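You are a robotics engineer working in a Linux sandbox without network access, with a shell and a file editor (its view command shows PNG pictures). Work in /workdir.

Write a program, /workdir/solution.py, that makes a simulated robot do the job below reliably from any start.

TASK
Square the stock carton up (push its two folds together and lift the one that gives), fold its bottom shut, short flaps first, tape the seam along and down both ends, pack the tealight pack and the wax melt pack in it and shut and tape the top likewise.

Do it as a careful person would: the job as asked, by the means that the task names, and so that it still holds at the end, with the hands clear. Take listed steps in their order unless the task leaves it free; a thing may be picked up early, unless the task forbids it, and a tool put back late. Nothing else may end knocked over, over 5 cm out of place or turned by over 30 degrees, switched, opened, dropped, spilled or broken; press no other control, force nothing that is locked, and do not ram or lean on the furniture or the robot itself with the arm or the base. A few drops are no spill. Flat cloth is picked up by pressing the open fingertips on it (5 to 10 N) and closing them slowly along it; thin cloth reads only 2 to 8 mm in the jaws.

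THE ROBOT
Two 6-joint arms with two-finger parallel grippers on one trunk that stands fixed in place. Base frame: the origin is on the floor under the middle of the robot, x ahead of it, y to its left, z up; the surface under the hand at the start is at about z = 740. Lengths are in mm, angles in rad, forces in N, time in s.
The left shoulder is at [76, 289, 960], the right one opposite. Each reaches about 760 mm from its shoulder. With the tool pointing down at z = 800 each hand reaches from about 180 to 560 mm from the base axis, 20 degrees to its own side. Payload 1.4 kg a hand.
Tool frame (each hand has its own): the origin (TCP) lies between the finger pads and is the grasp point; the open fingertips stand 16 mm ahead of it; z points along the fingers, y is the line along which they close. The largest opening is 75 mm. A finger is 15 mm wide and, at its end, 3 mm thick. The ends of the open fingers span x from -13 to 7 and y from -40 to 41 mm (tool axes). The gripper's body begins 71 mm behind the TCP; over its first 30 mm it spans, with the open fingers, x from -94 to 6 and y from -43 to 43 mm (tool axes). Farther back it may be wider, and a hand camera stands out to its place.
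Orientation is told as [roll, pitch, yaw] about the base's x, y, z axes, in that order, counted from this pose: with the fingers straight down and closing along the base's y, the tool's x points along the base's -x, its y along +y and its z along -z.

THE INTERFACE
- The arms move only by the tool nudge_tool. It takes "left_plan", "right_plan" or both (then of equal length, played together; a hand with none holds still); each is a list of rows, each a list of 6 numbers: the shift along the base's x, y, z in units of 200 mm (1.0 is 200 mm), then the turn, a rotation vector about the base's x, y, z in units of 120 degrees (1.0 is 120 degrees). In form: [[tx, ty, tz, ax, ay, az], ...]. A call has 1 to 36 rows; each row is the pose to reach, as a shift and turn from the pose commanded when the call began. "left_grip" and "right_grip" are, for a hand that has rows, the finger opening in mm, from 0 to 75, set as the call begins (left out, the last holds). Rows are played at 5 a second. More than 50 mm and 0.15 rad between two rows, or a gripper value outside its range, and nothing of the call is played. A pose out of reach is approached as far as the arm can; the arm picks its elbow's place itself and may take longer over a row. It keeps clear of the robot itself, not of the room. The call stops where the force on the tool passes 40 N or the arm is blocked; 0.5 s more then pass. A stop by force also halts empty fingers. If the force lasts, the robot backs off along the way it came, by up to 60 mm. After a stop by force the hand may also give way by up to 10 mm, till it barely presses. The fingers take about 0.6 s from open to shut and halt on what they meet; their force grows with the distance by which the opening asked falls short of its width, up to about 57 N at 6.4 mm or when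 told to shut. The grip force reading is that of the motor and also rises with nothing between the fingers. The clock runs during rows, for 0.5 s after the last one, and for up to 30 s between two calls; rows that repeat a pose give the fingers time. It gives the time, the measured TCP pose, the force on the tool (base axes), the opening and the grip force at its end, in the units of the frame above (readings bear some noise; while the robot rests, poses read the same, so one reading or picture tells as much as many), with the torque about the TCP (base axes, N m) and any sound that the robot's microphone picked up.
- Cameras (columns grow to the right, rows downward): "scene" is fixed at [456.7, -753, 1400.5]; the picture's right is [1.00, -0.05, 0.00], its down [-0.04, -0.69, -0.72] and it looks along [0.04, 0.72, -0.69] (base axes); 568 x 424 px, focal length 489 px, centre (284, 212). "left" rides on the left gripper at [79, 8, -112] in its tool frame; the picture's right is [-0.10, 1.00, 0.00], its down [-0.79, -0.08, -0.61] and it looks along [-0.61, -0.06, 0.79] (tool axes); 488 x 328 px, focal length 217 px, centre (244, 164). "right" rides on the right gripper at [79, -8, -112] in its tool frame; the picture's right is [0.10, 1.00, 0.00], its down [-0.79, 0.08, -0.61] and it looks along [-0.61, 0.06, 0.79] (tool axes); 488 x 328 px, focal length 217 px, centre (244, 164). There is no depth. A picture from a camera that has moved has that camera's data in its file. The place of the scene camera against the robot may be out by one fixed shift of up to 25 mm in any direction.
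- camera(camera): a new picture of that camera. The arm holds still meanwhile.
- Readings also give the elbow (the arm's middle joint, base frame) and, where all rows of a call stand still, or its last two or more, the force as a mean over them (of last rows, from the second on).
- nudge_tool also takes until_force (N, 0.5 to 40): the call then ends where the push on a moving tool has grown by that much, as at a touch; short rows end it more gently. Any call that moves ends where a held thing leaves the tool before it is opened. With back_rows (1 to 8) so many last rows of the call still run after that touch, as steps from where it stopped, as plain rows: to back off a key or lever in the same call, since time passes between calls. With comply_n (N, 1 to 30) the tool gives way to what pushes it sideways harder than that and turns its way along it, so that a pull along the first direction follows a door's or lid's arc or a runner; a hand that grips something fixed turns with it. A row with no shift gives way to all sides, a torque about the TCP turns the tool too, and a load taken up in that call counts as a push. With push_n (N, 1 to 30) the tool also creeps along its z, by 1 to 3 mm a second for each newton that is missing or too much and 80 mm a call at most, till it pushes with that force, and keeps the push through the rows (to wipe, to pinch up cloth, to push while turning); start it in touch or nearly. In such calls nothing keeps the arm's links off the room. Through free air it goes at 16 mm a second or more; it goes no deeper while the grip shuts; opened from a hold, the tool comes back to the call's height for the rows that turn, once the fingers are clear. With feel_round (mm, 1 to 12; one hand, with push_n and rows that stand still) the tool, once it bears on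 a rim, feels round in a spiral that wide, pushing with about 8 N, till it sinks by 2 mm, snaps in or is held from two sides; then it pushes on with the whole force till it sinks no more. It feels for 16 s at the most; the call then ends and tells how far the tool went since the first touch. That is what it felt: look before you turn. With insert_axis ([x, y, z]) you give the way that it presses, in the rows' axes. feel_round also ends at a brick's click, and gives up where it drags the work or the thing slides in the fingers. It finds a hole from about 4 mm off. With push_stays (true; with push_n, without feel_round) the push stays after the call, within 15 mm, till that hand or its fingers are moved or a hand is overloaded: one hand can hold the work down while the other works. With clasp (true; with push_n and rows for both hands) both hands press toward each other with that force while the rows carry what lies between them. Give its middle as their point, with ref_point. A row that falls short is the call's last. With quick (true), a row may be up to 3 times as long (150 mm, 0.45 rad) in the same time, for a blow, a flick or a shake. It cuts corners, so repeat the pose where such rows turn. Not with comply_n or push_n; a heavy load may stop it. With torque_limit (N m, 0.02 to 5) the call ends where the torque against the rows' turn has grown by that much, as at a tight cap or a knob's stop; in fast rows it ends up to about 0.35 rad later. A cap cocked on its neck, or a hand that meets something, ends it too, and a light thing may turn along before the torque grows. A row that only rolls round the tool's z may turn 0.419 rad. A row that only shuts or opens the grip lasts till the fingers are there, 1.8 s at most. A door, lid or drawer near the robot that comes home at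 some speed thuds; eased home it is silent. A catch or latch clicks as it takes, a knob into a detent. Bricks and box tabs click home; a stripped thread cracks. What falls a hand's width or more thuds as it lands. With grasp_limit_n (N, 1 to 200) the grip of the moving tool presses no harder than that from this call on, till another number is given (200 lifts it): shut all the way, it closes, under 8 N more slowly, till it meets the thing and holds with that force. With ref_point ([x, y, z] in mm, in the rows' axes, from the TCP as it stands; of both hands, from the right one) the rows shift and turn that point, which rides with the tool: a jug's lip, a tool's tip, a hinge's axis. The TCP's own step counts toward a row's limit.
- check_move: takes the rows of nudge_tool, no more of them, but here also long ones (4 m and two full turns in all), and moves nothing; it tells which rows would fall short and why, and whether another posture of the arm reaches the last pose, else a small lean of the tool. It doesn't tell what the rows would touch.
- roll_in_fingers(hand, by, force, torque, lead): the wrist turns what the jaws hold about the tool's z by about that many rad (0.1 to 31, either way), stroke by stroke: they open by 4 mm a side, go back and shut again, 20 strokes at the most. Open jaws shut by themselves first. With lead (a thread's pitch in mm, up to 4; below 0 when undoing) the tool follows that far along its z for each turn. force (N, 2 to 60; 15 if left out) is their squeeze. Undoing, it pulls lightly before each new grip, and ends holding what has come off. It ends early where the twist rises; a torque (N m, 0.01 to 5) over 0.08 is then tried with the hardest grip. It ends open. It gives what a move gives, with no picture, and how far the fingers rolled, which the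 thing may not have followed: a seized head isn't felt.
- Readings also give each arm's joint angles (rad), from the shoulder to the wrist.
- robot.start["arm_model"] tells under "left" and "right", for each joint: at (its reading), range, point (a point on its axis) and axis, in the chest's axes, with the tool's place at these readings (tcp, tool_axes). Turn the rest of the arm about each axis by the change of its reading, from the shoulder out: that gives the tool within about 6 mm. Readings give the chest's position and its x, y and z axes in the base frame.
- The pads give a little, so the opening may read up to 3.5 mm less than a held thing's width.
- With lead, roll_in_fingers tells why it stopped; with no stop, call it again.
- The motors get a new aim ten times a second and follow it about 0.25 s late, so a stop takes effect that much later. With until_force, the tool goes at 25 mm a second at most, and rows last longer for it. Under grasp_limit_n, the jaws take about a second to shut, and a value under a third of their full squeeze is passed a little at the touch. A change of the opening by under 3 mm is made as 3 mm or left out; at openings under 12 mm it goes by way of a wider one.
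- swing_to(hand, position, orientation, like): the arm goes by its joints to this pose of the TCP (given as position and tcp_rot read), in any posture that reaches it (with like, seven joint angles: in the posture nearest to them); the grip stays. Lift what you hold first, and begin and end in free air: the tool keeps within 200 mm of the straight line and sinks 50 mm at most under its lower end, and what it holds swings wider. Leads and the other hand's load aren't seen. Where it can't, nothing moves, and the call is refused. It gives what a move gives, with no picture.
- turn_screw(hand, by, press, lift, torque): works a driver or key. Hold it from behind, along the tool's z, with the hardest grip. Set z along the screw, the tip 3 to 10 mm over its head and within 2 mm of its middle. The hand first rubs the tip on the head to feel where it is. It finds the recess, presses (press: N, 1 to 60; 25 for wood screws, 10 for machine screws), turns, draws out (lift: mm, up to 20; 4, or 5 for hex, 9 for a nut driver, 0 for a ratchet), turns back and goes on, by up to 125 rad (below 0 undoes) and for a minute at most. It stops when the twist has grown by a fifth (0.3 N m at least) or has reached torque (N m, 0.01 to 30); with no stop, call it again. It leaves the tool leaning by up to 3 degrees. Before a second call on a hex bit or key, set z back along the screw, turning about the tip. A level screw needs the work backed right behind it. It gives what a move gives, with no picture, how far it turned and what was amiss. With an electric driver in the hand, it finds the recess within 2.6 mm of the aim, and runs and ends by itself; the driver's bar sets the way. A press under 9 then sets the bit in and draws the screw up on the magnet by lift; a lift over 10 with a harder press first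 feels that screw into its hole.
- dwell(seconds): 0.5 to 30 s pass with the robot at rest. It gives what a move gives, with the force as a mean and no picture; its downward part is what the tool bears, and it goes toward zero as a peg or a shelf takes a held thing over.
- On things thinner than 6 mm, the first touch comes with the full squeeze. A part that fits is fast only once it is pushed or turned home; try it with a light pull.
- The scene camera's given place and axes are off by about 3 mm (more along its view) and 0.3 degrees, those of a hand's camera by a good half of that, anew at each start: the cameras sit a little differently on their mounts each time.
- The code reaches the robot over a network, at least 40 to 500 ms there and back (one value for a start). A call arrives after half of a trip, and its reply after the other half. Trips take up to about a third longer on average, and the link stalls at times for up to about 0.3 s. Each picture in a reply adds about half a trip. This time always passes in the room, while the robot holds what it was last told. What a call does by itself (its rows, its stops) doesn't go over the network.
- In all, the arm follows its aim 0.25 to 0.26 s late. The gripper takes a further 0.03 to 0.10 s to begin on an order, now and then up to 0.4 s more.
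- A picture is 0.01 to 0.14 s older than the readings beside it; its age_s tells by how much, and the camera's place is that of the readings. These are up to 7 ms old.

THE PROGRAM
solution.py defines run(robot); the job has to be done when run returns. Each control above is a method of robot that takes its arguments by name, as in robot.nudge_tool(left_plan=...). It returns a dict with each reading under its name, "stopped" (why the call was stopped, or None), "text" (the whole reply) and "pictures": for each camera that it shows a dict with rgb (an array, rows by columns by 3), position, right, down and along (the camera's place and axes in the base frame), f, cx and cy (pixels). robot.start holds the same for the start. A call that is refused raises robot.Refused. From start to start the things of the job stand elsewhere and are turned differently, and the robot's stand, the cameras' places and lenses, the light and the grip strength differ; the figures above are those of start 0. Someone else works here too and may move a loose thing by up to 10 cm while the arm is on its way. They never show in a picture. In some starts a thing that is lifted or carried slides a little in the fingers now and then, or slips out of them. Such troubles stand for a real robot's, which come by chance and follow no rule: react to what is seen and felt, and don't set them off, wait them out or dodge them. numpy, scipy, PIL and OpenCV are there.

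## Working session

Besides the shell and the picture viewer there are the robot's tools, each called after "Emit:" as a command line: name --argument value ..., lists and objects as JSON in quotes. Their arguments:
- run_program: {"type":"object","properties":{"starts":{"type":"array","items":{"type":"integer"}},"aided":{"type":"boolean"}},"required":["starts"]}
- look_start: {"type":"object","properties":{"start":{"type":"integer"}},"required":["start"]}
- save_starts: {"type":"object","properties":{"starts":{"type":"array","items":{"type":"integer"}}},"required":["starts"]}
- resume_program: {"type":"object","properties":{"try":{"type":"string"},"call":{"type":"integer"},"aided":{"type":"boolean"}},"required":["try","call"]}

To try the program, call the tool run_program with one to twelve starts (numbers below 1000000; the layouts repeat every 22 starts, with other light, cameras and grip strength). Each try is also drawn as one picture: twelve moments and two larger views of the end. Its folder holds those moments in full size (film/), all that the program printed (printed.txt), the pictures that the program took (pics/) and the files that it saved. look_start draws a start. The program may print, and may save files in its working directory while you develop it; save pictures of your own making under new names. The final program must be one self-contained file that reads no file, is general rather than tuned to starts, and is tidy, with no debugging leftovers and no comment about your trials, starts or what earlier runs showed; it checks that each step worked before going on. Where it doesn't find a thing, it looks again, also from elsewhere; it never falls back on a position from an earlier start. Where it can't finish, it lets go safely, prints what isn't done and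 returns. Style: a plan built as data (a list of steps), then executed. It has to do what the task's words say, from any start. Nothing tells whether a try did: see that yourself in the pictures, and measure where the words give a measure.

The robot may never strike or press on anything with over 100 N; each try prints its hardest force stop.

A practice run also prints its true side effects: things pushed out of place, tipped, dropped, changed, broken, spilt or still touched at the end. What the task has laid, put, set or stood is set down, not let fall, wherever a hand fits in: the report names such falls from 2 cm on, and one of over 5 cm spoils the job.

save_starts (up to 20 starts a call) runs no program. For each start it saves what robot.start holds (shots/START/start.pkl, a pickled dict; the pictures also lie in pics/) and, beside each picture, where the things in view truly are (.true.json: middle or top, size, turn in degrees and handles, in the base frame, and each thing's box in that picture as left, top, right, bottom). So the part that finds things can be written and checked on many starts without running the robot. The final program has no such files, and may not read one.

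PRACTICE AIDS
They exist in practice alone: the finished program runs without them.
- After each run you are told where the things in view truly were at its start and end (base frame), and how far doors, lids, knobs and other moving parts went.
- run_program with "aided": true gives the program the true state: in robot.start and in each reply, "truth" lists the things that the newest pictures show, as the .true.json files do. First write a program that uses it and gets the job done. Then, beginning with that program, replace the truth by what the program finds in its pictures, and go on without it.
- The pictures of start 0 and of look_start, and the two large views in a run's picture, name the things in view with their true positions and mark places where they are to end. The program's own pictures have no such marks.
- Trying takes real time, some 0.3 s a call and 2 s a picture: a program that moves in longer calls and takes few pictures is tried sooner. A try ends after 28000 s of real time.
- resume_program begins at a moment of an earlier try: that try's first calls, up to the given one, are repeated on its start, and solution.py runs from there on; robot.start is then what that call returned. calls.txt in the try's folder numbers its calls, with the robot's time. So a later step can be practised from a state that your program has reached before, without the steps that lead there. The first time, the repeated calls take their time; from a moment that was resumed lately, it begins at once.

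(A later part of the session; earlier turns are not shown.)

View /workdir/v/s0.png

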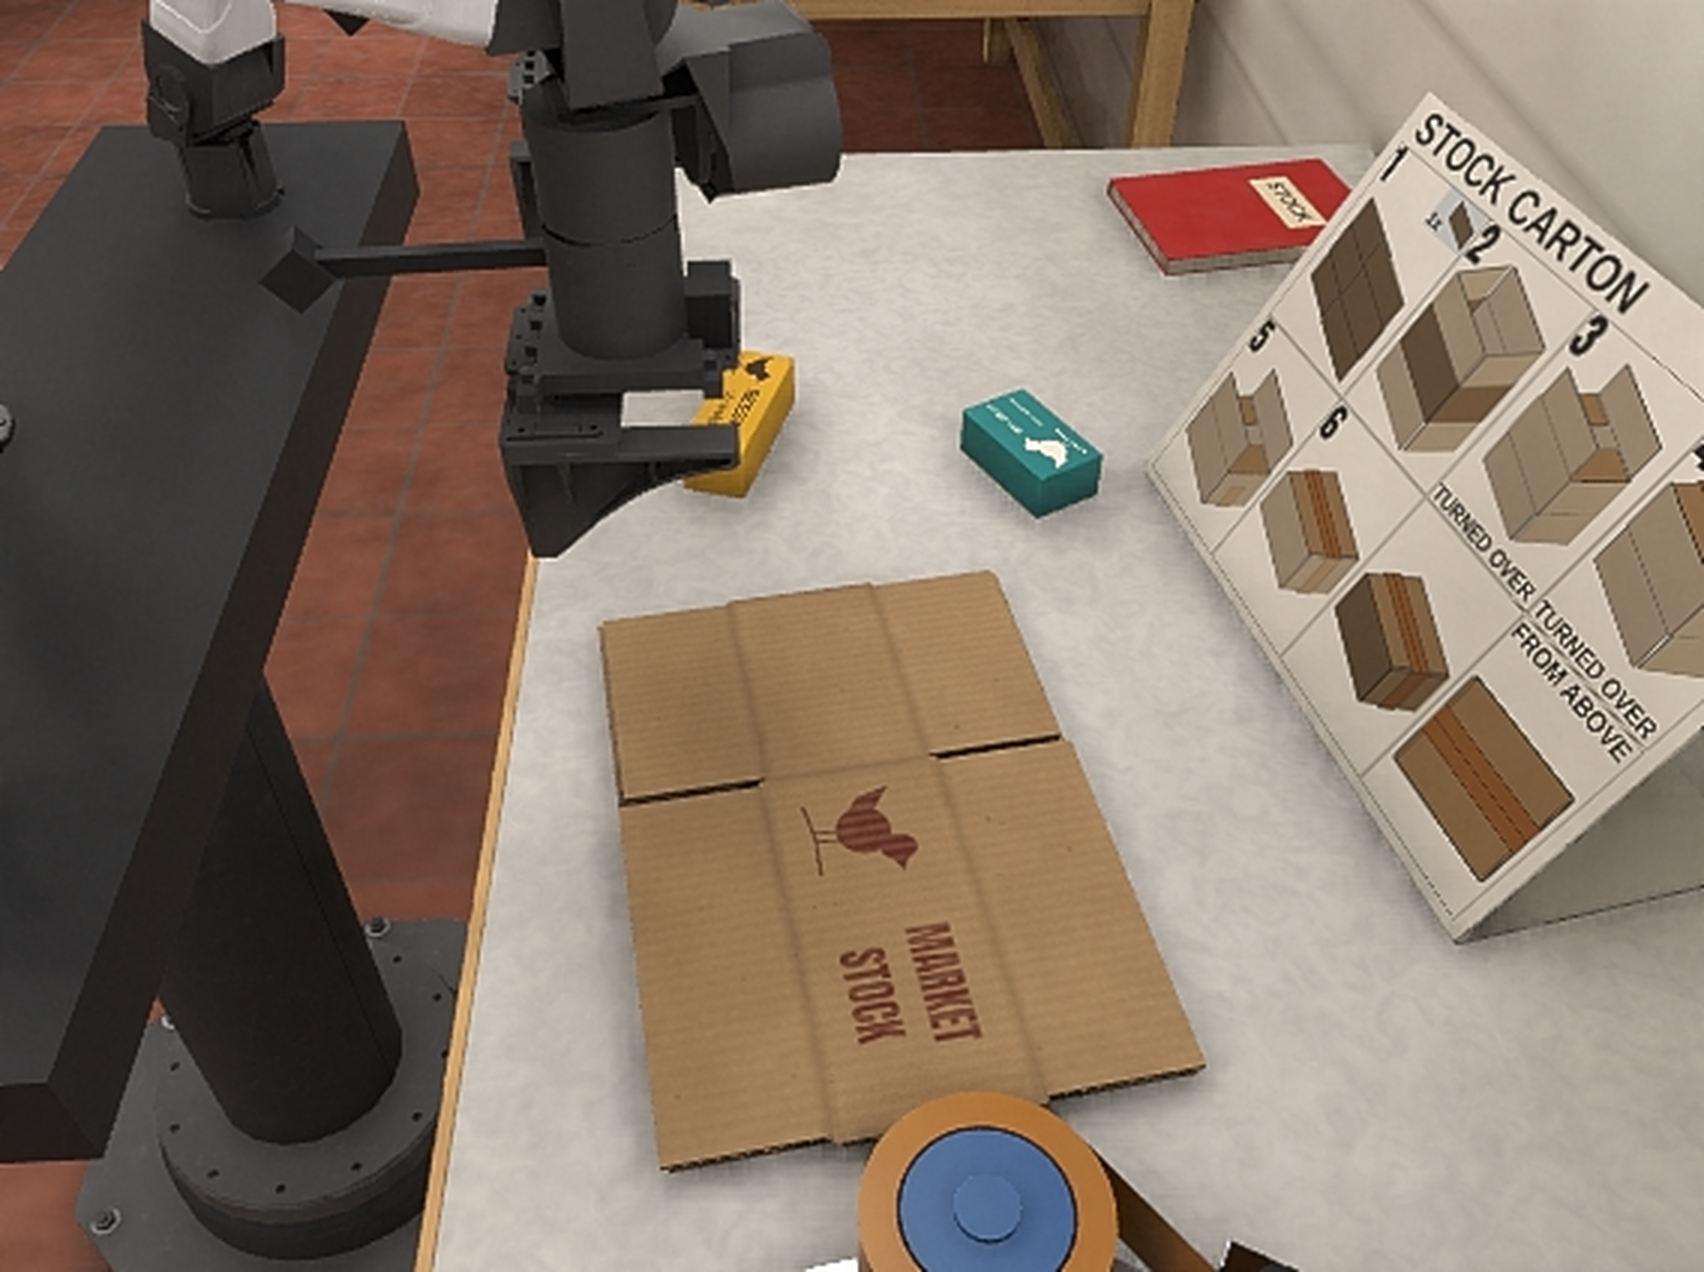

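View /workdir/v/scenes0.png

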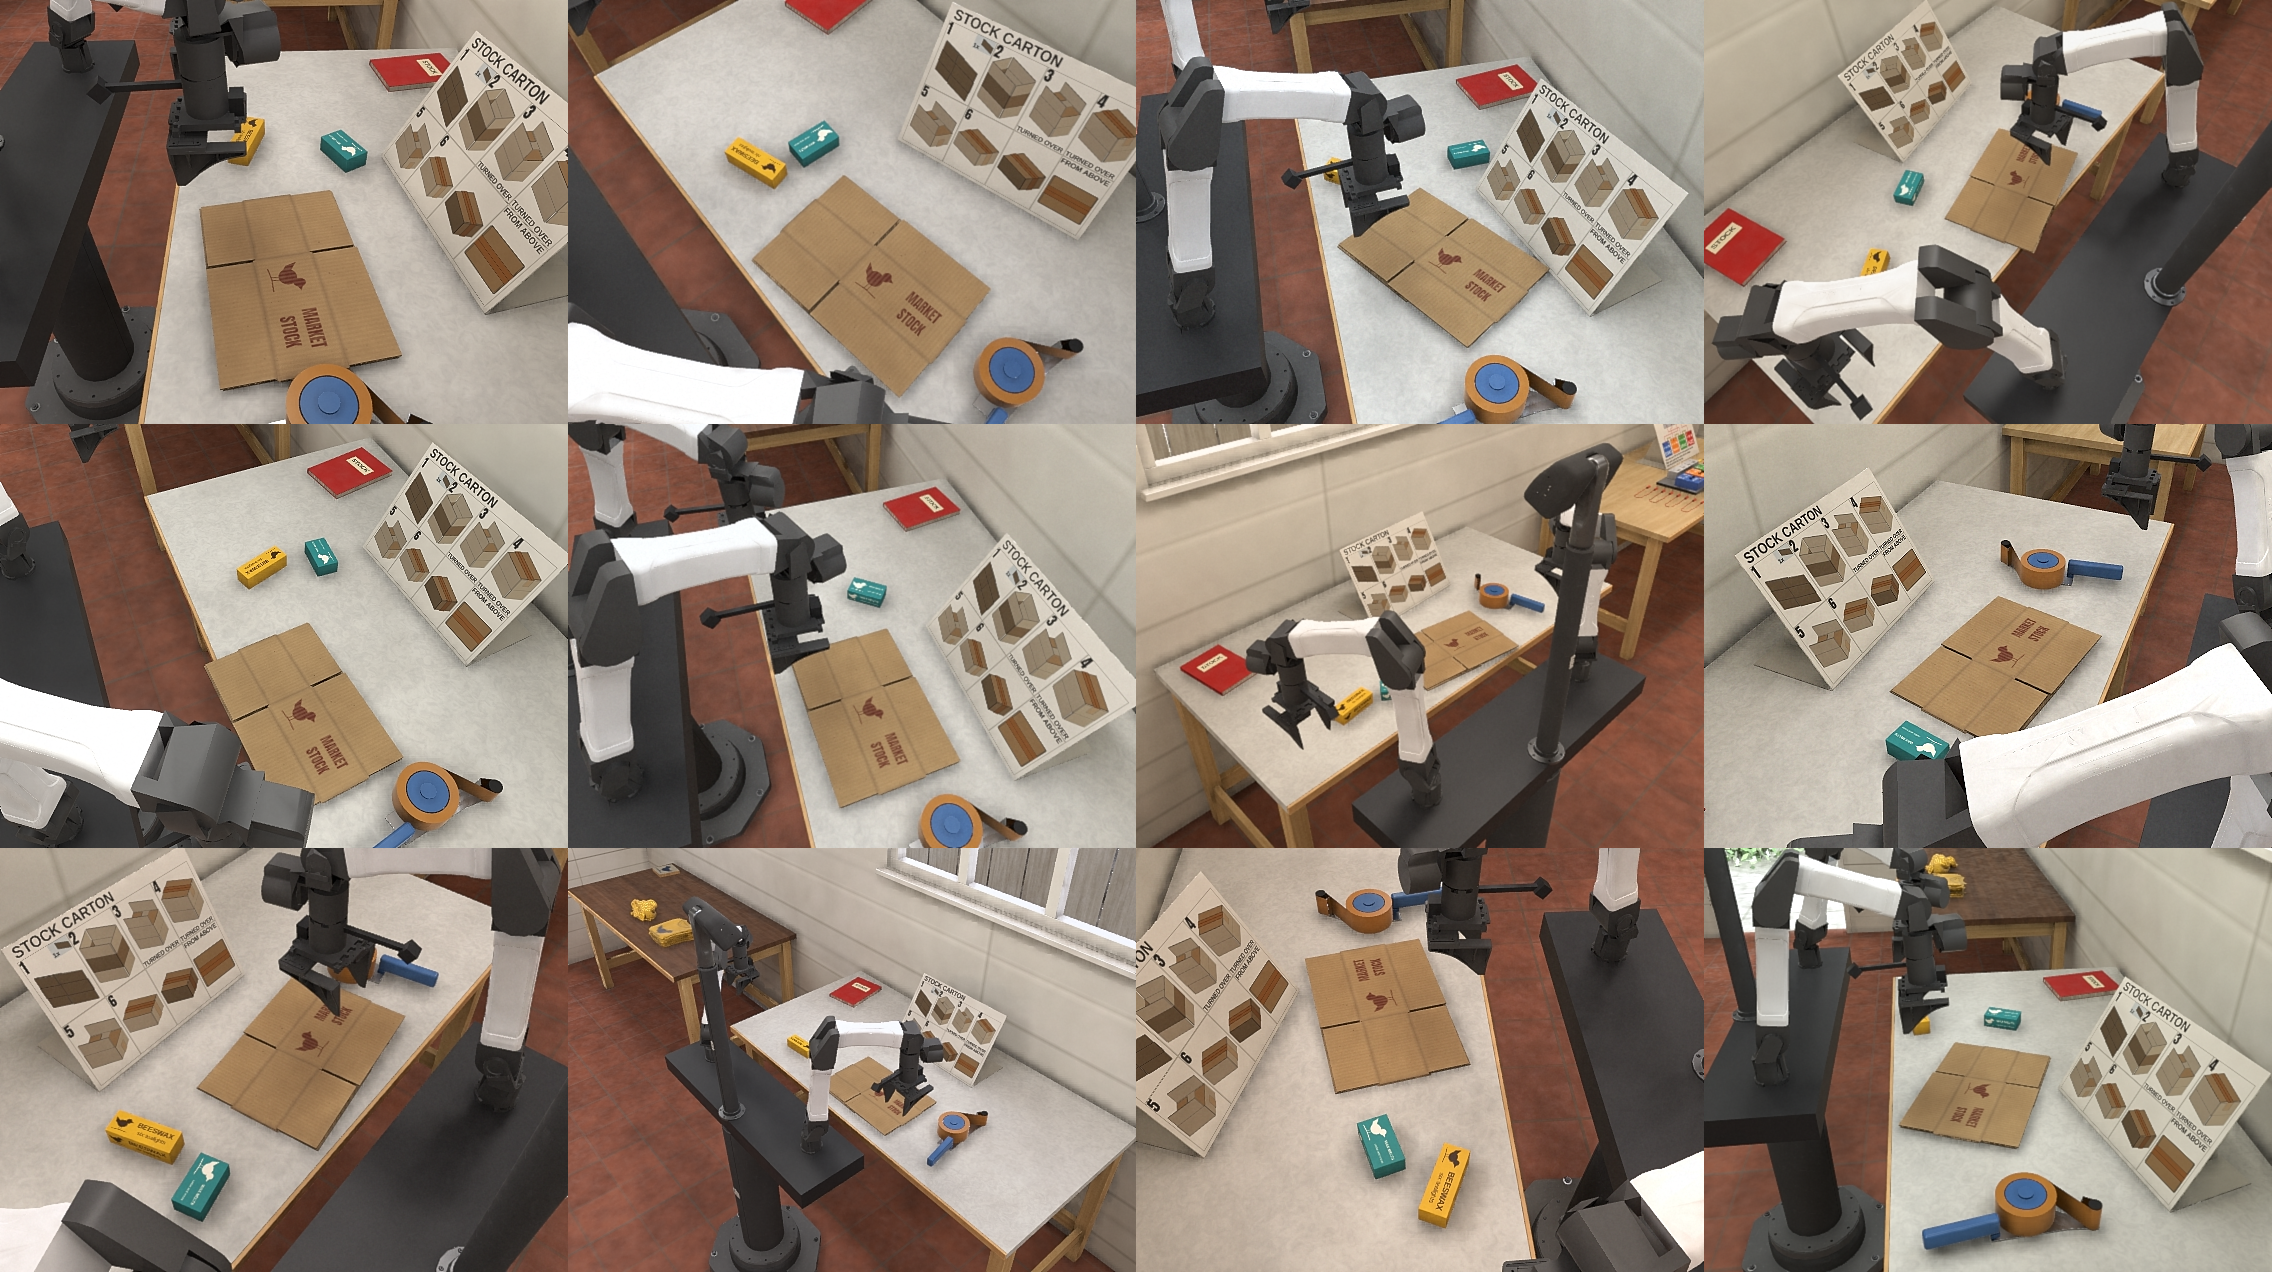

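View /workdir/v/scenes1.png

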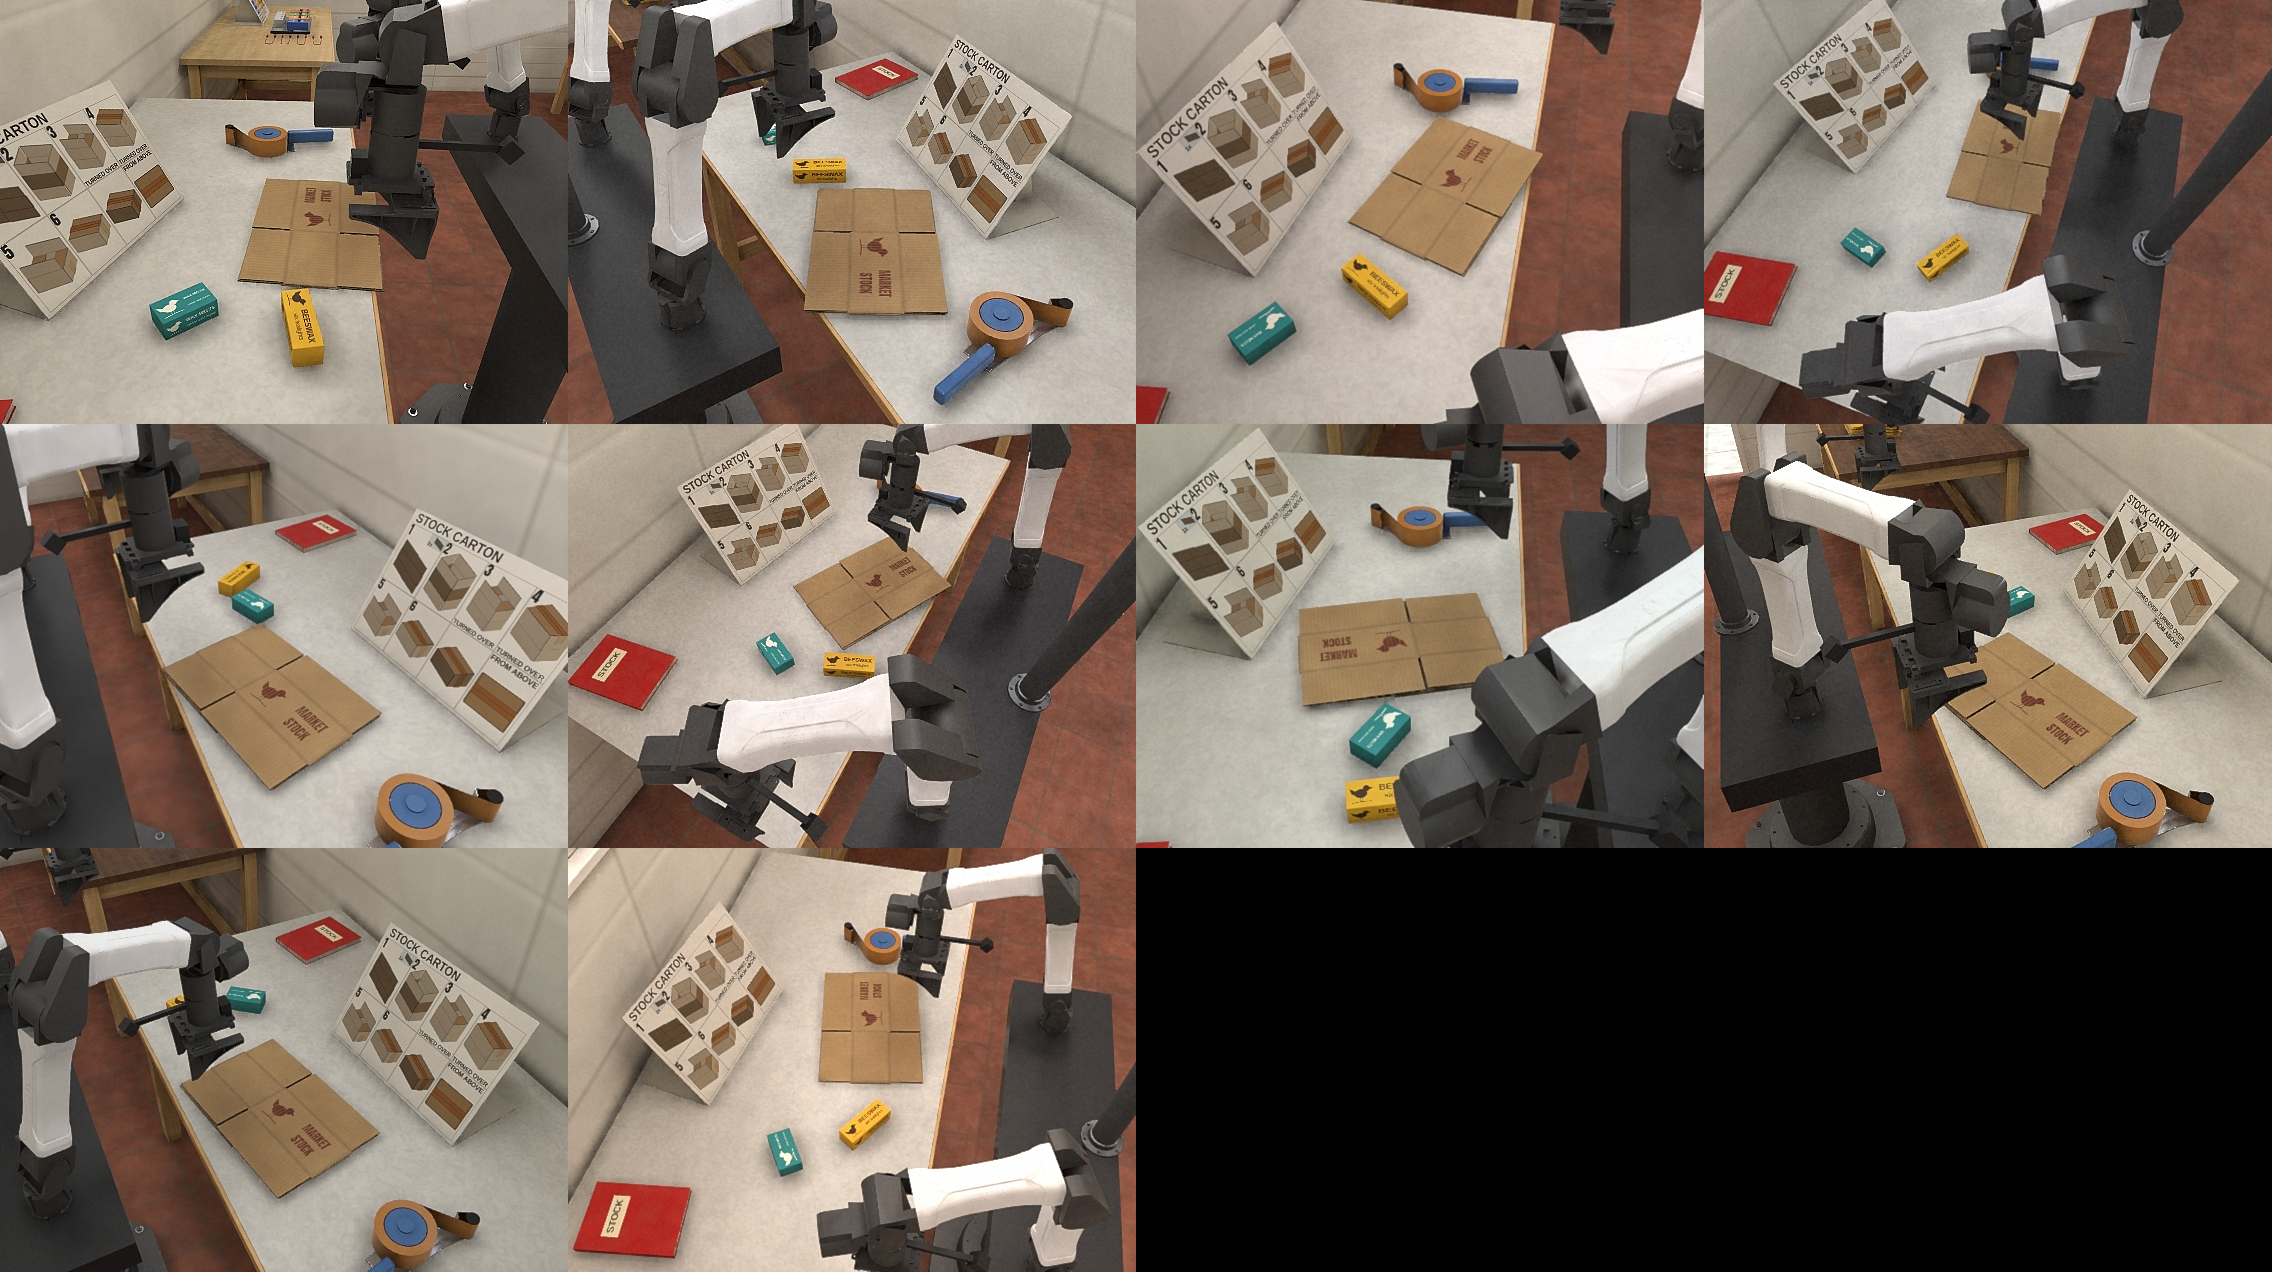

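```bash
cd /workdir; cat > tab.py <<'E'
import json,pickle,numpy as np
for i in range(22):
    T={}
    for c in ('scene','left','right'):
        for t in json.load(open(f'shots/{i}/pics/000_{c}.true.json'))['things']: T[t['name']]=t
    s=pickle.load(open(f'shots/{i}/start.pkl','rb'))
    print(i,'L',s['left_position'],s['left_tcp_rot'],'R',s['right_position'],'chest',s['chest position'],'cam',s['pictures']['scene']['position'],s['pictures']['scene']['f'],s['pictures']['left']['f'])
    for n in T:
        t=T[n]
        if 'flap' in n or 'wall' in n: continue
        print('   ',n,t.get('centre',t.get('top')),t['size'],t['yaw'],t.get('foot_top_z'),t.get('handles',''))
E
python3 tab.py
```

```text
0 L [320.5, 88.8, 955.5] [-0.009, 0.0, -0.003] R [350.7, -179.1, 954.6] chest [0.0, -0.2, 959.9] cam [ 456.7 -753.  1400.5] 489.4 216.6
    tealight pack [432.0, 136.0, 760.0] [125.0, 46.0, 40.0] -108.0 [740.0, 780.0] 
    stock carton inside [443.0, -152.0, 823.0] [208.0, 148.0] -82.0 None 
    wax melt pack [639.0, 92.0, 758.0] [95.0, 54.0, 36.0] 118.0 [740.0, 776.0] 
    blue tape gun [502.0, -491.0, 769.0] [307.0, 125.0, 58.0] 10.0 [740.0, 798.0] [[413.0, -524.0, 769.0]]
1 L [300.1, 402.7, 978.5] [0.01, 0.004, 0.003] R [210.8, -509.4, 1024.9] chest [0.1, -0.2, 960.0] cam [ 217.8 -557.8 1709.9] 531.5 216.6
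    stock carton [461.0, -206.0, 742.0] [220.0, 101.0, 4.0] -82.0 [740.0, 743.0] 
    tealight pack [445.0, 49.0, 760.0] [125.0, 46.0, 40.0] 107.0 [740.0, 780.0] 
    stock carton inside [417.0, -212.0, 823.0] [208.0, 148.0] -82.0 None 
    wax melt pack [568.0, 13.0, 758.0] [95.0, 54.0, 36.0] 178.0 [740.0, 776.0] 
    blue tape gun [502.0, -591.0, 769.0] [307.0, 125.0, 58.0] 10.0 [740.0, 798.0] [[413.0, -624.0, 769.0]]
2 L [280.5, 439.6, 1011.6] [0.014, -0.002, 0.003] R [355.2, -229.2, 953.5] chest [-0.1, 0.1, 960.0] cam [ 295.7 -977.1 1696.8] 582.5 216.6
    stock carton [495.0, -125.0, 742.0] [220.0, 101.0, 4.0] -59.0 [740.0, 743.0] 
    tealight pack [393.0, 104.0, 760.0] [125.0, 46.0, 40.0] -40.0 [740.0, 780.0] 
    stock carton inside [457.0, -148.0, 823.0] [208.0, 148.0] -59.0 None 
    wax melt pack [697.0, 109.0, 758.0] [95.0, 54.0, 36.0] -178.0 [740.0, 776.0] 
    blue tape gun [502.0, -541.0, 769.0] [307.0, 125.0, 58.0] 10.0 [740.0, 798.0] [[413.0, -574.0, 769.0]]
3 L [303.1, 552.5, 955.1] [0.014, -0.002, 0.002] R [314.2, -107.9, 954.3] chest [-0.0, -0.0, 960.0] cam [  33.2  530.6 1710.4] 419.0 216.6
    stock carton [406.0, -32.0, 742.0] [220.0, 101.0, 4.0] -77.0 [740.0, 743.0] 
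    tealight pack [532.0, 343.0, 760.0] [125.0, 46.0, 40.0] 118.0 [740.0, 780.0] 
    stock carton inside [362.0, -42.0, 823.0] [208.0, 148.0] -77.0 None 
    wax melt pack [650.0, 89.0, 758.0] [95.0, 54.0, 36.0] -68.0 [740.0, 776.0] 
    blue tape gun [502.0, -441.0, 769.0] [307.0, 125.0, 58.0] 10.0 [740.0, 798.0] [[413.0, -474.0, 769.0]]
4 L [273.6, 448.6, 1013.9] [0.011, -0.002, 0.007] R [251.0, -473.9, 1020.2] chest [-0.2, 0.1, 960.1] cam [ 300.9 -628.3 1645.5] 482.2 216.6
    stock carton [501.0, -134.0, 742.0] [220.0, 101.0, 4.0] -87.0 [740.0, 743.0] 
    tealight pack [589.0, 176.0, 760.0] [125.0, 46.0, 40.0] -163.0 [740.0, 780.0] 
    stock carton inside [457.0, -137.0, 823.0] [208.0, 148.0] -87.0 None 
    wax melt pack [741.0, 151.0, 758.0] [95.0, 54.0, 36.0] 85.0 [740.0, 776.0] 
5 L [317.5, 108.4, 953.9] [0.003, -0.007, 0.0] R [356.6, -170.6, 954.2] chest [0.1, -0.0, 959.9] cam [ 371.9 -637.8 1583.8] 407.7 216.6
    tealight pack [493.0, 261.0, 760.0] [125.0, 46.0, 40.0] 87.0 [740.0, 780.0] 
    stock carton inside [481.0, -156.0, 823.0] [208.0, 148.0] -87.0 None 
    wax melt pack [638.0, 84.0, 758.0] [95.0, 54.0, 36.0] -38.0 [740.0, 776.0] 
6 L [286.3, 427.9, 978.9] [0.014, 0.002, 0.003] R [234.6, -492.9, 982.6] chest [0.0, -0.0, 959.9] cam [-540.3  914.4 1923. ] 582.5 216.6
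    stock carton [516.0, -173.0, 742.0] [220.0, 101.0, 4.0] -99.0 [740.0, 743.0] 
    tealight pack [497.0, 168.0, 760.0] [125.0, 46.0, 40.0] -83.0 [740.0, 780.0] 
    stock carton inside [472.0, -166.0, 823.0] [208.0, 148.0] -99.0 None 
    wax melt pack [463.0, 28.0, 758.0] [95.0, 54.0, 36.0] -127.0 [740.0, 776.0] 
    blue tape gun [552.0, -591.0, 769.0] [307.0, 125.0, 58.0] 10.0 [740.0, 798.0] [[463.0, -624.0, 769.0]]
7 L [274.0, 451.2, 953.0] [0.014, 0.002, 0.007] R [310.7, -538.8, 955.5] chest [-0.0, 0.1, 960.0] cam [ 158.6  630.1 1535.9] 582.5 216.6
    stock carton [520.0, -113.0, 742.0] [220.0, 101.0, 4.0] -101.0 [740.0, 743.0] 
    tealight pack [391.0, 160.0, 760.0] [125.0, 46.0, 40.0] 0.0 [740.0, 780.0] 
    stock carton inside [477.0, -104.0, 823.0] [208.0, 148.0] -101.0 None 
    wax melt pack [543.0, 82.0, 758.0] [95.0, 54.0, 36.0] -11.0 [740.0, 776.0] 
    blue tape gun [502.0, -541.0, 769.0] [307.0, 125.0, 58.0] 10.0 [740.0, 798.0] [[413.0, -574.0, 769.0]]
8 L [294.3, 410.5, 951.8] [0.011, 0.007, 0.002] R [317.1, -234.4, 974.8] chest [-0.1, 0.0, 959.9] cam [ -18.2  355.1 1628.9] 582.5 216.6
    stock carton [404.0, -184.0, 742.0] [220.0, 101.0, 4.0] -83.0 [740.0, 743.0] 
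    tealight pack [505.0, 80.0, 760.0] [125.0, 46.0, 40.0] -163.0 [740.0, 780.0] 
    stock carton inside [360.0, -189.0, 823.0] [208.0, 148.0] -83.0 None 
    wax melt pack [364.0, 87.0, 758.0] [95.0, 54.0, 36.0] 104.0 [740.0, 776.0] 
    blue tape gun [452.0, -541.0, 769.0] [307.0, 125.0, 58.0] 10.0 [740.0, 798.0] [[363.0, -574.0, 769.0]]
9 L [311.1, 541.6, 955.2] [0.012, 0.0, 0.002] R [274.0, -448.0, 1008.0] chest [-0.0, 0.0, 960.1] cam [ -669.3 -1346.6  2207.6] 582.5 216.6
    stock carton [473.0, -70.0, 742.0] [220.0, 101.0, 4.0] -90.0 [740.0, 743.0] 
    tealight pack [422.0, 255.0, 760.0] [125.0, 46.0, 40.0] 95.0 [740.0, 780.0] 
    stock carton inside [428.0, -70.0, 823.0] [208.0, 148.0] -90.0 None 
    wax melt pack [617.0, 223.0, 758.0] [95.0, 54.0, 36.0] -167.0 [740.0, 776.0] 
    blue tape gun [502.0, -491.0, 769.0] [307.0, 125.0, 58.0] 10.0 [740.0, 798.0] [[413.0, -524.0, 769.0]]
10 L [293.5, 414.7, 951.8] [0.009, 0.003, 0.005] R [337.6, -201.0, 954.6] chest [-0.1, 0.1, 960.0] cam [ 481.   550.6 1624.8] 577.3 216.6
    stock carton [497.0, -201.0, 742.0] [220.0, 101.0, 4.0] -78.0 [740.0, 743.0] 
    tealight pack [418.0, 133.0, 760.0] [125.0, 46.0, 40.0] 67.0 [740.0, 780.0] 
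    stock carton inside [453.0, -210.0, 823.0] [208.0, 148.0] -78.0 None 
    wax melt pack [519.0, 56.0, 758.0] [95.0, 54.0, 36.0] 108.0 [740.0, 776.0] 
11 L [316.7, 110.5, 954.3] [0.002, -0.008, -0.001] R [341.1, -250.8, 954.0] chest [-0.1, -0.1, 959.8] cam [  384.2 -1343.9  1541.7] 582.5 216.6
    tealight pack [363.0, 115.0, 760.0] [125.0, 46.0, 40.0] 99.0 [740.0, 780.0] 
    stock carton inside [494.0, -140.0, 823.0] [208.0, 148.0] -113.0 None 
    wax melt pack [600.0, 87.0, 758.0] [95.0, 54.0, 36.0] -24.0 [740.0, 776.0] 
12 L [368.3, 263.7, 953.9] [0.009, -0.005, -0.002] R [323.8, -81.6, 954.6] chest [0.0, 0.0, 959.9] cam [ 512.7  784.  1312.3] 470.5 216.6
    stock carton [501.0, 32.0, 742.0] [220.0, 101.0, 4.0] -92.0 [740.0, 743.0] 
    tealight pack [516.0, 253.0, 760.0] [125.0, 46.0, 40.0] 102.0 [740.0, 780.0] 
    stock carton inside [456.0, 34.0, 823.0] [208.0, 148.0] -92.0 None 
    wax melt pack [708.0, 231.0, 758.0] [95.0, 54.0, 36.0] -140.0 [740.0, 776.0] 
13 L [344.4, 500.5, 954.2] [0.014, -0.003, 0.005] R [298.8, -146.0, 1025.6] chest [0.1, -0.1, 960.1] cam [ -21.6 -945.9 1583.8] 582.5 216.6
    tealight pack [496.0, 52.0, 760.0] [125.0, 46.0, 40.0] -30.0 [740.0, 780.0] 
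    stock carton inside [482.0, -128.0, 823.0] [208.0, 148.0] -123.0 None 
    wax melt pack [493.0, 261.0, 758.0] [95.0, 54.0, 36.0] -14.0 [740.0, 776.0] 
14 L [280.3, 439.6, 1012.0] [0.015, 0.0, 0.003] R [243.1, -483.7, 995.8] chest [0.1, -0.1, 959.9] cam [ 374.2  607.3 1627.8] 582.5 216.6
    stock carton [525.0, -159.0, 742.0] [220.0, 101.0, 4.0] -107.0 [740.0, 743.0] 
    tealight pack [582.0, 51.0, 760.0] [125.0, 46.0, 40.0] 149.0 [740.0, 780.0] 
    stock carton inside [483.0, -146.0, 823.0] [208.0, 148.0] -107.0 None 
    wax melt pack [739.0, 185.0, 758.0] [95.0, 54.0, 36.0] 57.0 [740.0, 776.0] 
    blue tape gun [552.0, -541.0, 769.0] [307.0, 125.0, 58.0] 10.0 [740.0, 798.0] [[463.0, -574.0, 769.0]]
15 L [287.5, 430.4, 952.7] [0.009, 0.005, 0.002] R [293.4, -158.6, 981.4] chest [0.0, 0.1, 960.0] cam [ 178.5  484.8 1666.1] 395.2 216.6
    stock carton [354.0, -166.0, 742.0] [220.0, 101.0, 4.0] -85.0 [740.0, 743.0] 
    tealight pack [408.0, 130.0, 760.0] [125.0, 46.0, 40.0] -120.0 [740.0, 780.0] 
    stock carton inside [310.0, -171.0, 823.0] [208.0, 148.0] -85.0 None 
    wax melt pack [608.0, 167.0, 758.0] [95.0, 54.0, 36.0] -15.0 [740.0, 776.0] 
16 L [307.1, 542.3, 954.3] [0.016, 0.002, 0.004] R [253.9, -102.8, 1008.8] chest [-0.0, -0.1, 959.9] cam [ 193.7 -729.6 1423.2] 473.7 216.6
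    stock carton [437.0, -45.0, 742.0] [220.0, 101.0, 4.0] -77.0 [740.0, 743.0] 
    tealight pack [560.0, 274.0, 760.0] [125.0, 46.0, 40.0] -148.0 [740.0, 780.0] 
    stock carton inside [394.0, -54.0, 823.0] [208.0, 148.0] -77.0 None 
    wax melt pack [542.0, 145.0, 758.0] [95.0, 54.0, 36.0] 109.0 [740.0, 776.0] 
17 L [275.7, 444.2, 953.4] [0.01, 0.009, 0.003] R [329.7, -215.6, 954.4] chest [-0.2, -0.2, 960.0] cam [ 119.2  481.4 1631.7] 394.3 216.6
    stock carton [454.0, -121.0, 742.0] [220.0, 101.0, 4.0] -117.0 [740.0, 743.0] 
    tealight pack [345.0, 75.0, 760.0] [125.0, 46.0, 40.0] -157.0 [740.0, 780.0] 
    stock carton inside [415.0, -101.0, 823.0] [208.0, 148.0] -117.0 None 
    wax melt pack [528.0, 133.0, 758.0] [95.0, 54.0, 36.0] 154.0 [740.0, 776.0] 
    blue tape gun [452.0, -591.0, 769.0] [307.0, 125.0, 58.0] 10.0 [740.0, 798.0] [[363.0, -624.0, 769.0]]
18 L [270.6, 455.1, 953.5] [0.01, 0.001, 0.003] R [305.9, -129.3, 1006.8] chest [0.0, -0.0, 960.0] cam [ 348.6  735.1 1521.1] 582.5 216.6
    stock carton [408.0, -108.0, 742.0] [220.0, 101.0, 4.0] 16.0 [740.0, 743.0] 
    tealight pack [451.0, 261.0, 760.0] [125.0, 46.0, 40.0] -166.0 [740.0, 780.0] 
    stock carton inside [421.0, -151.0, 823.0] [208.0, 148.0] 16.0 None 
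    wax melt pack [483.0, 146.0, 758.0] [95.0, 54.0, 36.0] 62.0 [740.0, 776.0] 
19 L [300.0, 398.6, 950.6] [0.005, 0.007, 0.003] R [209.4, -510.2, 1020.8] chest [-0.0, -0.0, 960.1] cam [  117.5 -1101.3  1602.5] 582.5 216.6
    tealight pack [506.0, 135.0, 760.0] [125.0, 46.0, 40.0] -25.0 [740.0, 780.0] 
    stock carton inside [408.0, -249.0, 823.0] [208.0, 148.0] -69.0 None 
    wax melt pack [581.0, 7.0, 758.0] [95.0, 54.0, 36.0] -163.0 [740.0, 776.0] 
    blue tape gun [502.0, -641.0, 769.0] [307.0, 125.0, 58.0] 10.0 [740.0, 798.0] [[413.0, -674.0, 769.0]]
20 L [269.6, 452.8, 1009.4] [0.013, -0.003, 0.005] R [351.1, -179.2, 954.6] chest [-0.1, -0.0, 960.0] cam [ 152.2 -938.9 1712.1] 582.5 216.6
    stock carton [511.0, -115.0, 742.0] [220.0, 101.0, 4.0] -80.0 [740.0, 743.0] 
    tealight pack [459.0, 174.0, 760.0] [125.0, 46.0, 40.0] -77.0 [740.0, 780.0] 
    stock carton inside [467.0, -122.0, 823.0] [208.0, 148.0] -80.0 None 
    wax melt pack [617.0, 169.0, 758.0] [95.0, 54.0, 36.0] 140.0 [740.0, 776.0] 
21 L [295.3, 409.6, 1003.1] [0.009, 0.005, 0.003] R [347.6, -285.8, 953.2] chest [0.0, -0.1, 959.9] cam [ 324.4  691.9 1952.6] 582.5 216.6
    stock carton [494.0, -215.0, 742.0] [220.0, 101.0, 4.0] -78.0 [740.0, 743.0] 
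    tealight pack [457.0, 21.0, 760.0] [125.0, 46.0, 40.0] -123.0 [740.0, 780.0] 
    stock carton inside [451.0, -225.0, 823.0] [208.0, 148.0] -78.0 None 
    wax melt pack [620.0, 131.0, 758.0] [95.0, 54.0, 36.0] -55.0 [740.0, 776.0] 
    blue tape gun [502.0, -591.0, 769.0] [307.0, 125.0, 58.0] 10.0 [740.0, 798.0] [[413.0, -624.0, 769.0]]
```

```bash
cd /workdir; cat > lib0.py <<'E'
import numpy as np, time
from scipy.spatial.transform import Rotation as Rot
DOWN=np.diag([-1.,1.,-1.])
def rpy2R(r): return Rot.from_euler('xyz',r).as_matrix()@DOWN
def R2rpy(R): return Rot.from_matrix(R@DOWN.T).as_euler('xyz')
def rot(axis,deg):
    a=np.array({'x':[1,0,0],'y':[0,1,0],'z':[0,0,1]}[axis] if isinstance(axis,str) else axis,float)
    return Rot.from_rotvec(a/np.linalg.norm(a)*np.radians(deg)).as_matrix()
class Bot:
    def __init__(s,robot):
        s.r=robot; s.last=robot.start
        s.cmd={h:(np.array(s.last[h+'_position'],float),rpy2R(s.last[h+'_tcp_rot'])) for h in('left','right')}
    def pose(s,h): return np.array(s.last[h+'_position'],float),rpy2R(s.last[h+'_tcp_rot'])
    def go(s,step=30,astep=0.12,grip={},hold=0,kw={},**tg):
        n=1
        for h,(p,R) in tg.items():
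            p0,R0=s.cmd[h]
            n=max(n,int(np.ceil(np.linalg.norm(np.array(p)-p0)/step)),int(np.ceil(Rot.from_matrix(R@R0.T).magnitude()/astep)))
        a=dict(kw)
        for h,(p,R) in tg.items():
            p0,R0=s.cmd[h]; d=np.array(p)-p0; w=Rot.from_matrix(R@R0.T).as_rotvec()
            rows=[list(d*k/n/200)+list(w*k/n/np.radians(120)) for k in range(1,n+1)]
            a[h+'_plan']=rows+[rows[-1]]*hold
            if h in grip: a[h+'_grip']=grip[h]
            s.cmd[h]=(np.array(p,float),R)
        s.last=s.r.nudge_tool(**a)
        return s.last
E
cat lib0.py > solution.py; cat >> solution.py <<'E'
def run(robot):
    b=Bot(robot)
    t=time.time()
    r=b.go(right=([430,-500,900],DOWN),left=([450,150,1000],rot('z',-25)@rot('y',-30)@DOWN)); print(r['text'],r.keys(),r['pictures'].keys(),time.time()-t)
    for c in ('right','left','scene'):
        r=robot.camera(camera=c); print(r['text'],r.keys(),time.time()-t)
    print([ (x['name']) for x in r['truth']] if isinstance(r['truth'],list) else r['truth'])
    r=b.go(right=([560,-490,840],rot('y',15)@DOWN),left=([560,0,960],rot('z',-15)@rot('y',-35)@DOWN)); print(r['text'])
    for c in ('right','left'): robot.camera(camera=c)
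    r=b.go(right=([430,-520,850],rot('y',25)@DOWN)); print(r['text'])
    robot.camera(camera='right')
    r=b.go(right=([580,-560,850],rot('z',80)@DOWN)); print(r['text'])
    robot.camera(camera='right')
    r=b.go(right=([600,-400,850],rot('z',-80)@DOWN)); print(r['text'])
    robot.camera(camera='right')
    r=b.go(right=([400,-200,960],DOWN),left=([400,200,960],DOWN)); print(r['text'])
    print(robot.check_move(right_plan=[[0.5,0,0,0,0,0],[2,0,0,0,0,0]]))
    print(dir(robot))
E
```

```text
(no output)
```

Emit:
run_program --starts '[0]' --aided true

```text
start 0: the program ran to its end; ended at 20 s after 15 calls; force stops 0; side effects: none; picture: runs/003_start0/film.png
truly, at the start (base frame, mm): tealight pack middle [432.0, 136.0, 760.0], turned -108.0 degrees; stock carton inside top [443.0, -152.0, 823.0], turned -82.0 degrees; wax melt pack middle [639.0, 92.0, 758.0], turned 118.0 degrees; stock carton left bottom flap middle [396.0, -128.0, 748.0], turned to 0.0 degrees (shut 90.0, open 0.0); stock carton front bottom flap middle [396.0, -159.0, 742.0], turned to 0.0 degrees (shut 90.0, open 0.0); stock carton left wall middle [482.0, -116.0, 748.0], turned to 2.0 degrees (shut 90.0, open 0.0); stock carton back bottom flap middle [420.0, -317.0, 751.0], turned to 0.0 degrees (shut 90.0, open 0.0); stock carton right bottom flap middle [428.0, -346.0, 745.0], turned to -0.0 degrees (shut 90.0, open 0.0); stock carton back wall middle [510.0, -304.0, 751.0], turned to 178.0 degrees (shut 90.0, open 0.0); stock carton left top flap middle [569.0, -103.0, 748.0], turned to 0.0 degrees (shut 90.0, open 0.0); stock carton front top flap middle [577.0, -132.0, 742.0], turned to 0.0 degrees (shut 90.0, open 0.0); stock carton back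 top flap middle [600.0, -290.0, 751.0], turned to 0.0 degrees (shut 90.0, open 0.0); stock carton right top flap middle [601.0, -321.0, 745.0], turned to -0.0 degrees (shut 90.0, open 0.0); blue tape gun middle [502.0, -491.0, 769.0], turned 10.0 degrees
truly, at the end (base frame, mm): stock carton middle [487.0, -146.0, 742.0], turned -82.0 degrees; tealight pack middle [432.0, 136.0, 760.0], turned -108.0 degrees; stock carton inside top [443.0, -152.0, 823.0], turned -82.0 degrees; wax melt pack middle [639.0, 92.0, 758.0], turned 118.0 degrees; stock carton front bottom flap middle [396.0, -159.0, 742.0], turned to 0.0 degrees (shut 90.0, open 0.0); stock carton left bottom flap middle [396.0, -128.0, 748.0], turned to 0.0 degrees (shut 90.0, open 0.0); stock carton back bottom flap middle [420.0, -317.0, 751.0], turned to 0.0 degrees (shut 90.0, open 0.0); stock carton right bottom flap middle [428.0, -346.0, 745.0], turned to -0.0 degrees (shut 90.0, open 0.0); stock carton left wall middle [482.0, -116.0, 748.0], turned to 2.0 degrees (shut 90.0, open 0.0); stock carton back wall middle [510.0, -304.0, 751.0], turned to 178.0 degrees (shut 90.0, open 0.0); stock carton left top flap middle [569.0, -103.0, 748.0], turned to 0.0 degrees (shut 90.0, open 0.0); stock carton front top flap middle [577.0, -132.0, 742.0], turned to 0.0 degrees (shut 90.0, open 0.0); stock carton back top flap middle [600.0, -290.0, 751.0], turned to 0.0 degrees (shut 90.0, open 0.0); stock carton right top flap middle [601.0, -321.0, 745.0], turned to -0.0 degrees (shut 90.0, open 0.0); blue tape gun middle [502.0, -491.0, 769.0], turned 10.0 degrees
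truly, parts that move: stock carton left bottom flap turns from 90 (shut) to 0 (open) degrees: 0 at the start, 0 to 0 on the way, 0 at the end; stock carton front bottom flap turns from 90 (shut) to 0 (open) degrees: 0 at the start, 0 to 0 on the way, 0 at the end; stock carton left wall turns from 90 (shut) to 0 (open) degrees: 2 at the start, 2 to 2 on the way, 2 at the end; stock carton back bottom flap turns from 90 (shut) to 0 (open) degrees: 0 at the start, 0 to 0 on the way, 0 at the end; stock carton right bottom flap turns from 90 (shut) to 0 (open) degrees: -0 at the start, -0 to -0 on the way, -0 at the end; stock carton back wall turns from 90 (shut) to 0 (open) degrees: 178 at the start, 178 to 178 on the way, 178 at the end; stock carton left top flap turns from 90 (shut) to 0 (open) degrees: 0 at the start, 0 to 0 on the way, 0 at the end; stock carton front top flap turns from 90 (shut) to 0 (open) degrees: 0 at the start, 0 to 0 on the way, 0 at the end
0, -153.0, 742.0], 'now': 0.0, 'shut_open': [90.0, 0.0]}, {'name': 'stock carton left bottom flap', 'centre': [396.0, -128.0, 748.0], 'handles': [[368.0, -158.0, 749.0]], 'moves': 'turns', 'axis': [0.15, -0.99, 0.03], 'pivot': [436.0, -123.0, 748.0], 'now': 0.0, 'shut_open': [90.0, 0.0]}, {'name': 'stock carton back bottom flap', 'centre': [420.0, -317.0, 751.0], 'handles': [[393.0, -357.0, 751.0]], 'moves': 'turns', 'axis': [0.15, -0.99, 0.0], 'pivot': [460.0, -311.0, 751.0], 'now': 0.0, 'shut_open': [90.0, 0.0]}, {'name': 'stock carton left wall', 'centre': [482.0, -116.0, 748.0], 'moves': 'turns', 'axis': [-0.99, -0.15, 0.0], 'pivot': [494.0, -195.0, 749.0], 'now': 2.0, 'shut_open': [90.0, 0.0]}, {'name': 'stock carton back wall', 'centre': [510.0, -304.0, 751.0], 'moves': 'turns', 'axis': [-0.99, -0.15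, 0.0], 'pivot': [526.0, -413.0, 749.0], 'now': 178.0, 'shut_open': [90.0, 0.0]}, {'name': 'stock carton left top flap', 'centre': [569.0, -103.0, 748.0], 'handles': [[601.0, -98.0, 748.0]], 'moves': 'turns', 'axis': [-0.15, 0.99, -0.03], 'pivot': [529.0, -109.0, 748.0], 'now': 0.0, 'shut_open': [90.0, 0.0]}, {'name': 'stock carton front top flap', 'centre': [577.0, -132.0, 742.0], 'handles': [[609.0, -128.0, 742.0]], 'moves': 'turns', 'axis': [0.15, -0.99, 0.0], 'pivot': [537.0, -138.0, 742.0], 'now': 0.0, 'shut_open': [90.0, 0.0]}, {'name': 'stock carton back top flap', 'centre': [600.0, -290.0, 751.0], 'handles': [[632.0, -286.0, 751.0]], 'moves': 'turns', 'axis': [-0.15, 0.99, 0.0], 'pivot': [560.0, -296.0, 751.0], 'now': 0.0, 'shut_open': [90.0, 0.0]}, {'name': 'stock carton right top flap', 'centre': [601.0, -321.0, 745.0], 'handles': [[633.0, -316.0, 745.0]], 'moves': 'turns', 'axis': [0.15, -0.99, 0.03], 'pivot': [561.0, -327.0, 745.0], 'now': -0.0, 'shut_open': [90.0, 0.0]}, {'name': 'blue tape gun', 'centre': [502.0, -491.0, 769.0], 'size': [307.0, 125.0, 58.0], 'yaw': 10.0, 'tilt': 0, 'foot_top_z': [740.0, 798.0], 'handles': [[413.0, -524.0, 769.0]]}], 'pictures': {}}
['Refused', '__class__', '__copy__', '__deepcopy__', '__delattr__', '__dict__', '__dir__', '__doc__', '__eq__', '__firstlineno__', '__format__', '__ge__', '__getattr__', '__getattribute__', '__getstate__', '__gt__', '__hash__', '__init__', '__init_subclass__', '__le__', '__lt__', '__module__', '__ne__', '__new__', '__reduce__', '__reduce_ex__', '__repr__', '__setattr__', '__sizeof__', '__static_attributes__', '__str__', '__subclasshook__', '__weakref__', '_answer', '_n', 'start']
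```

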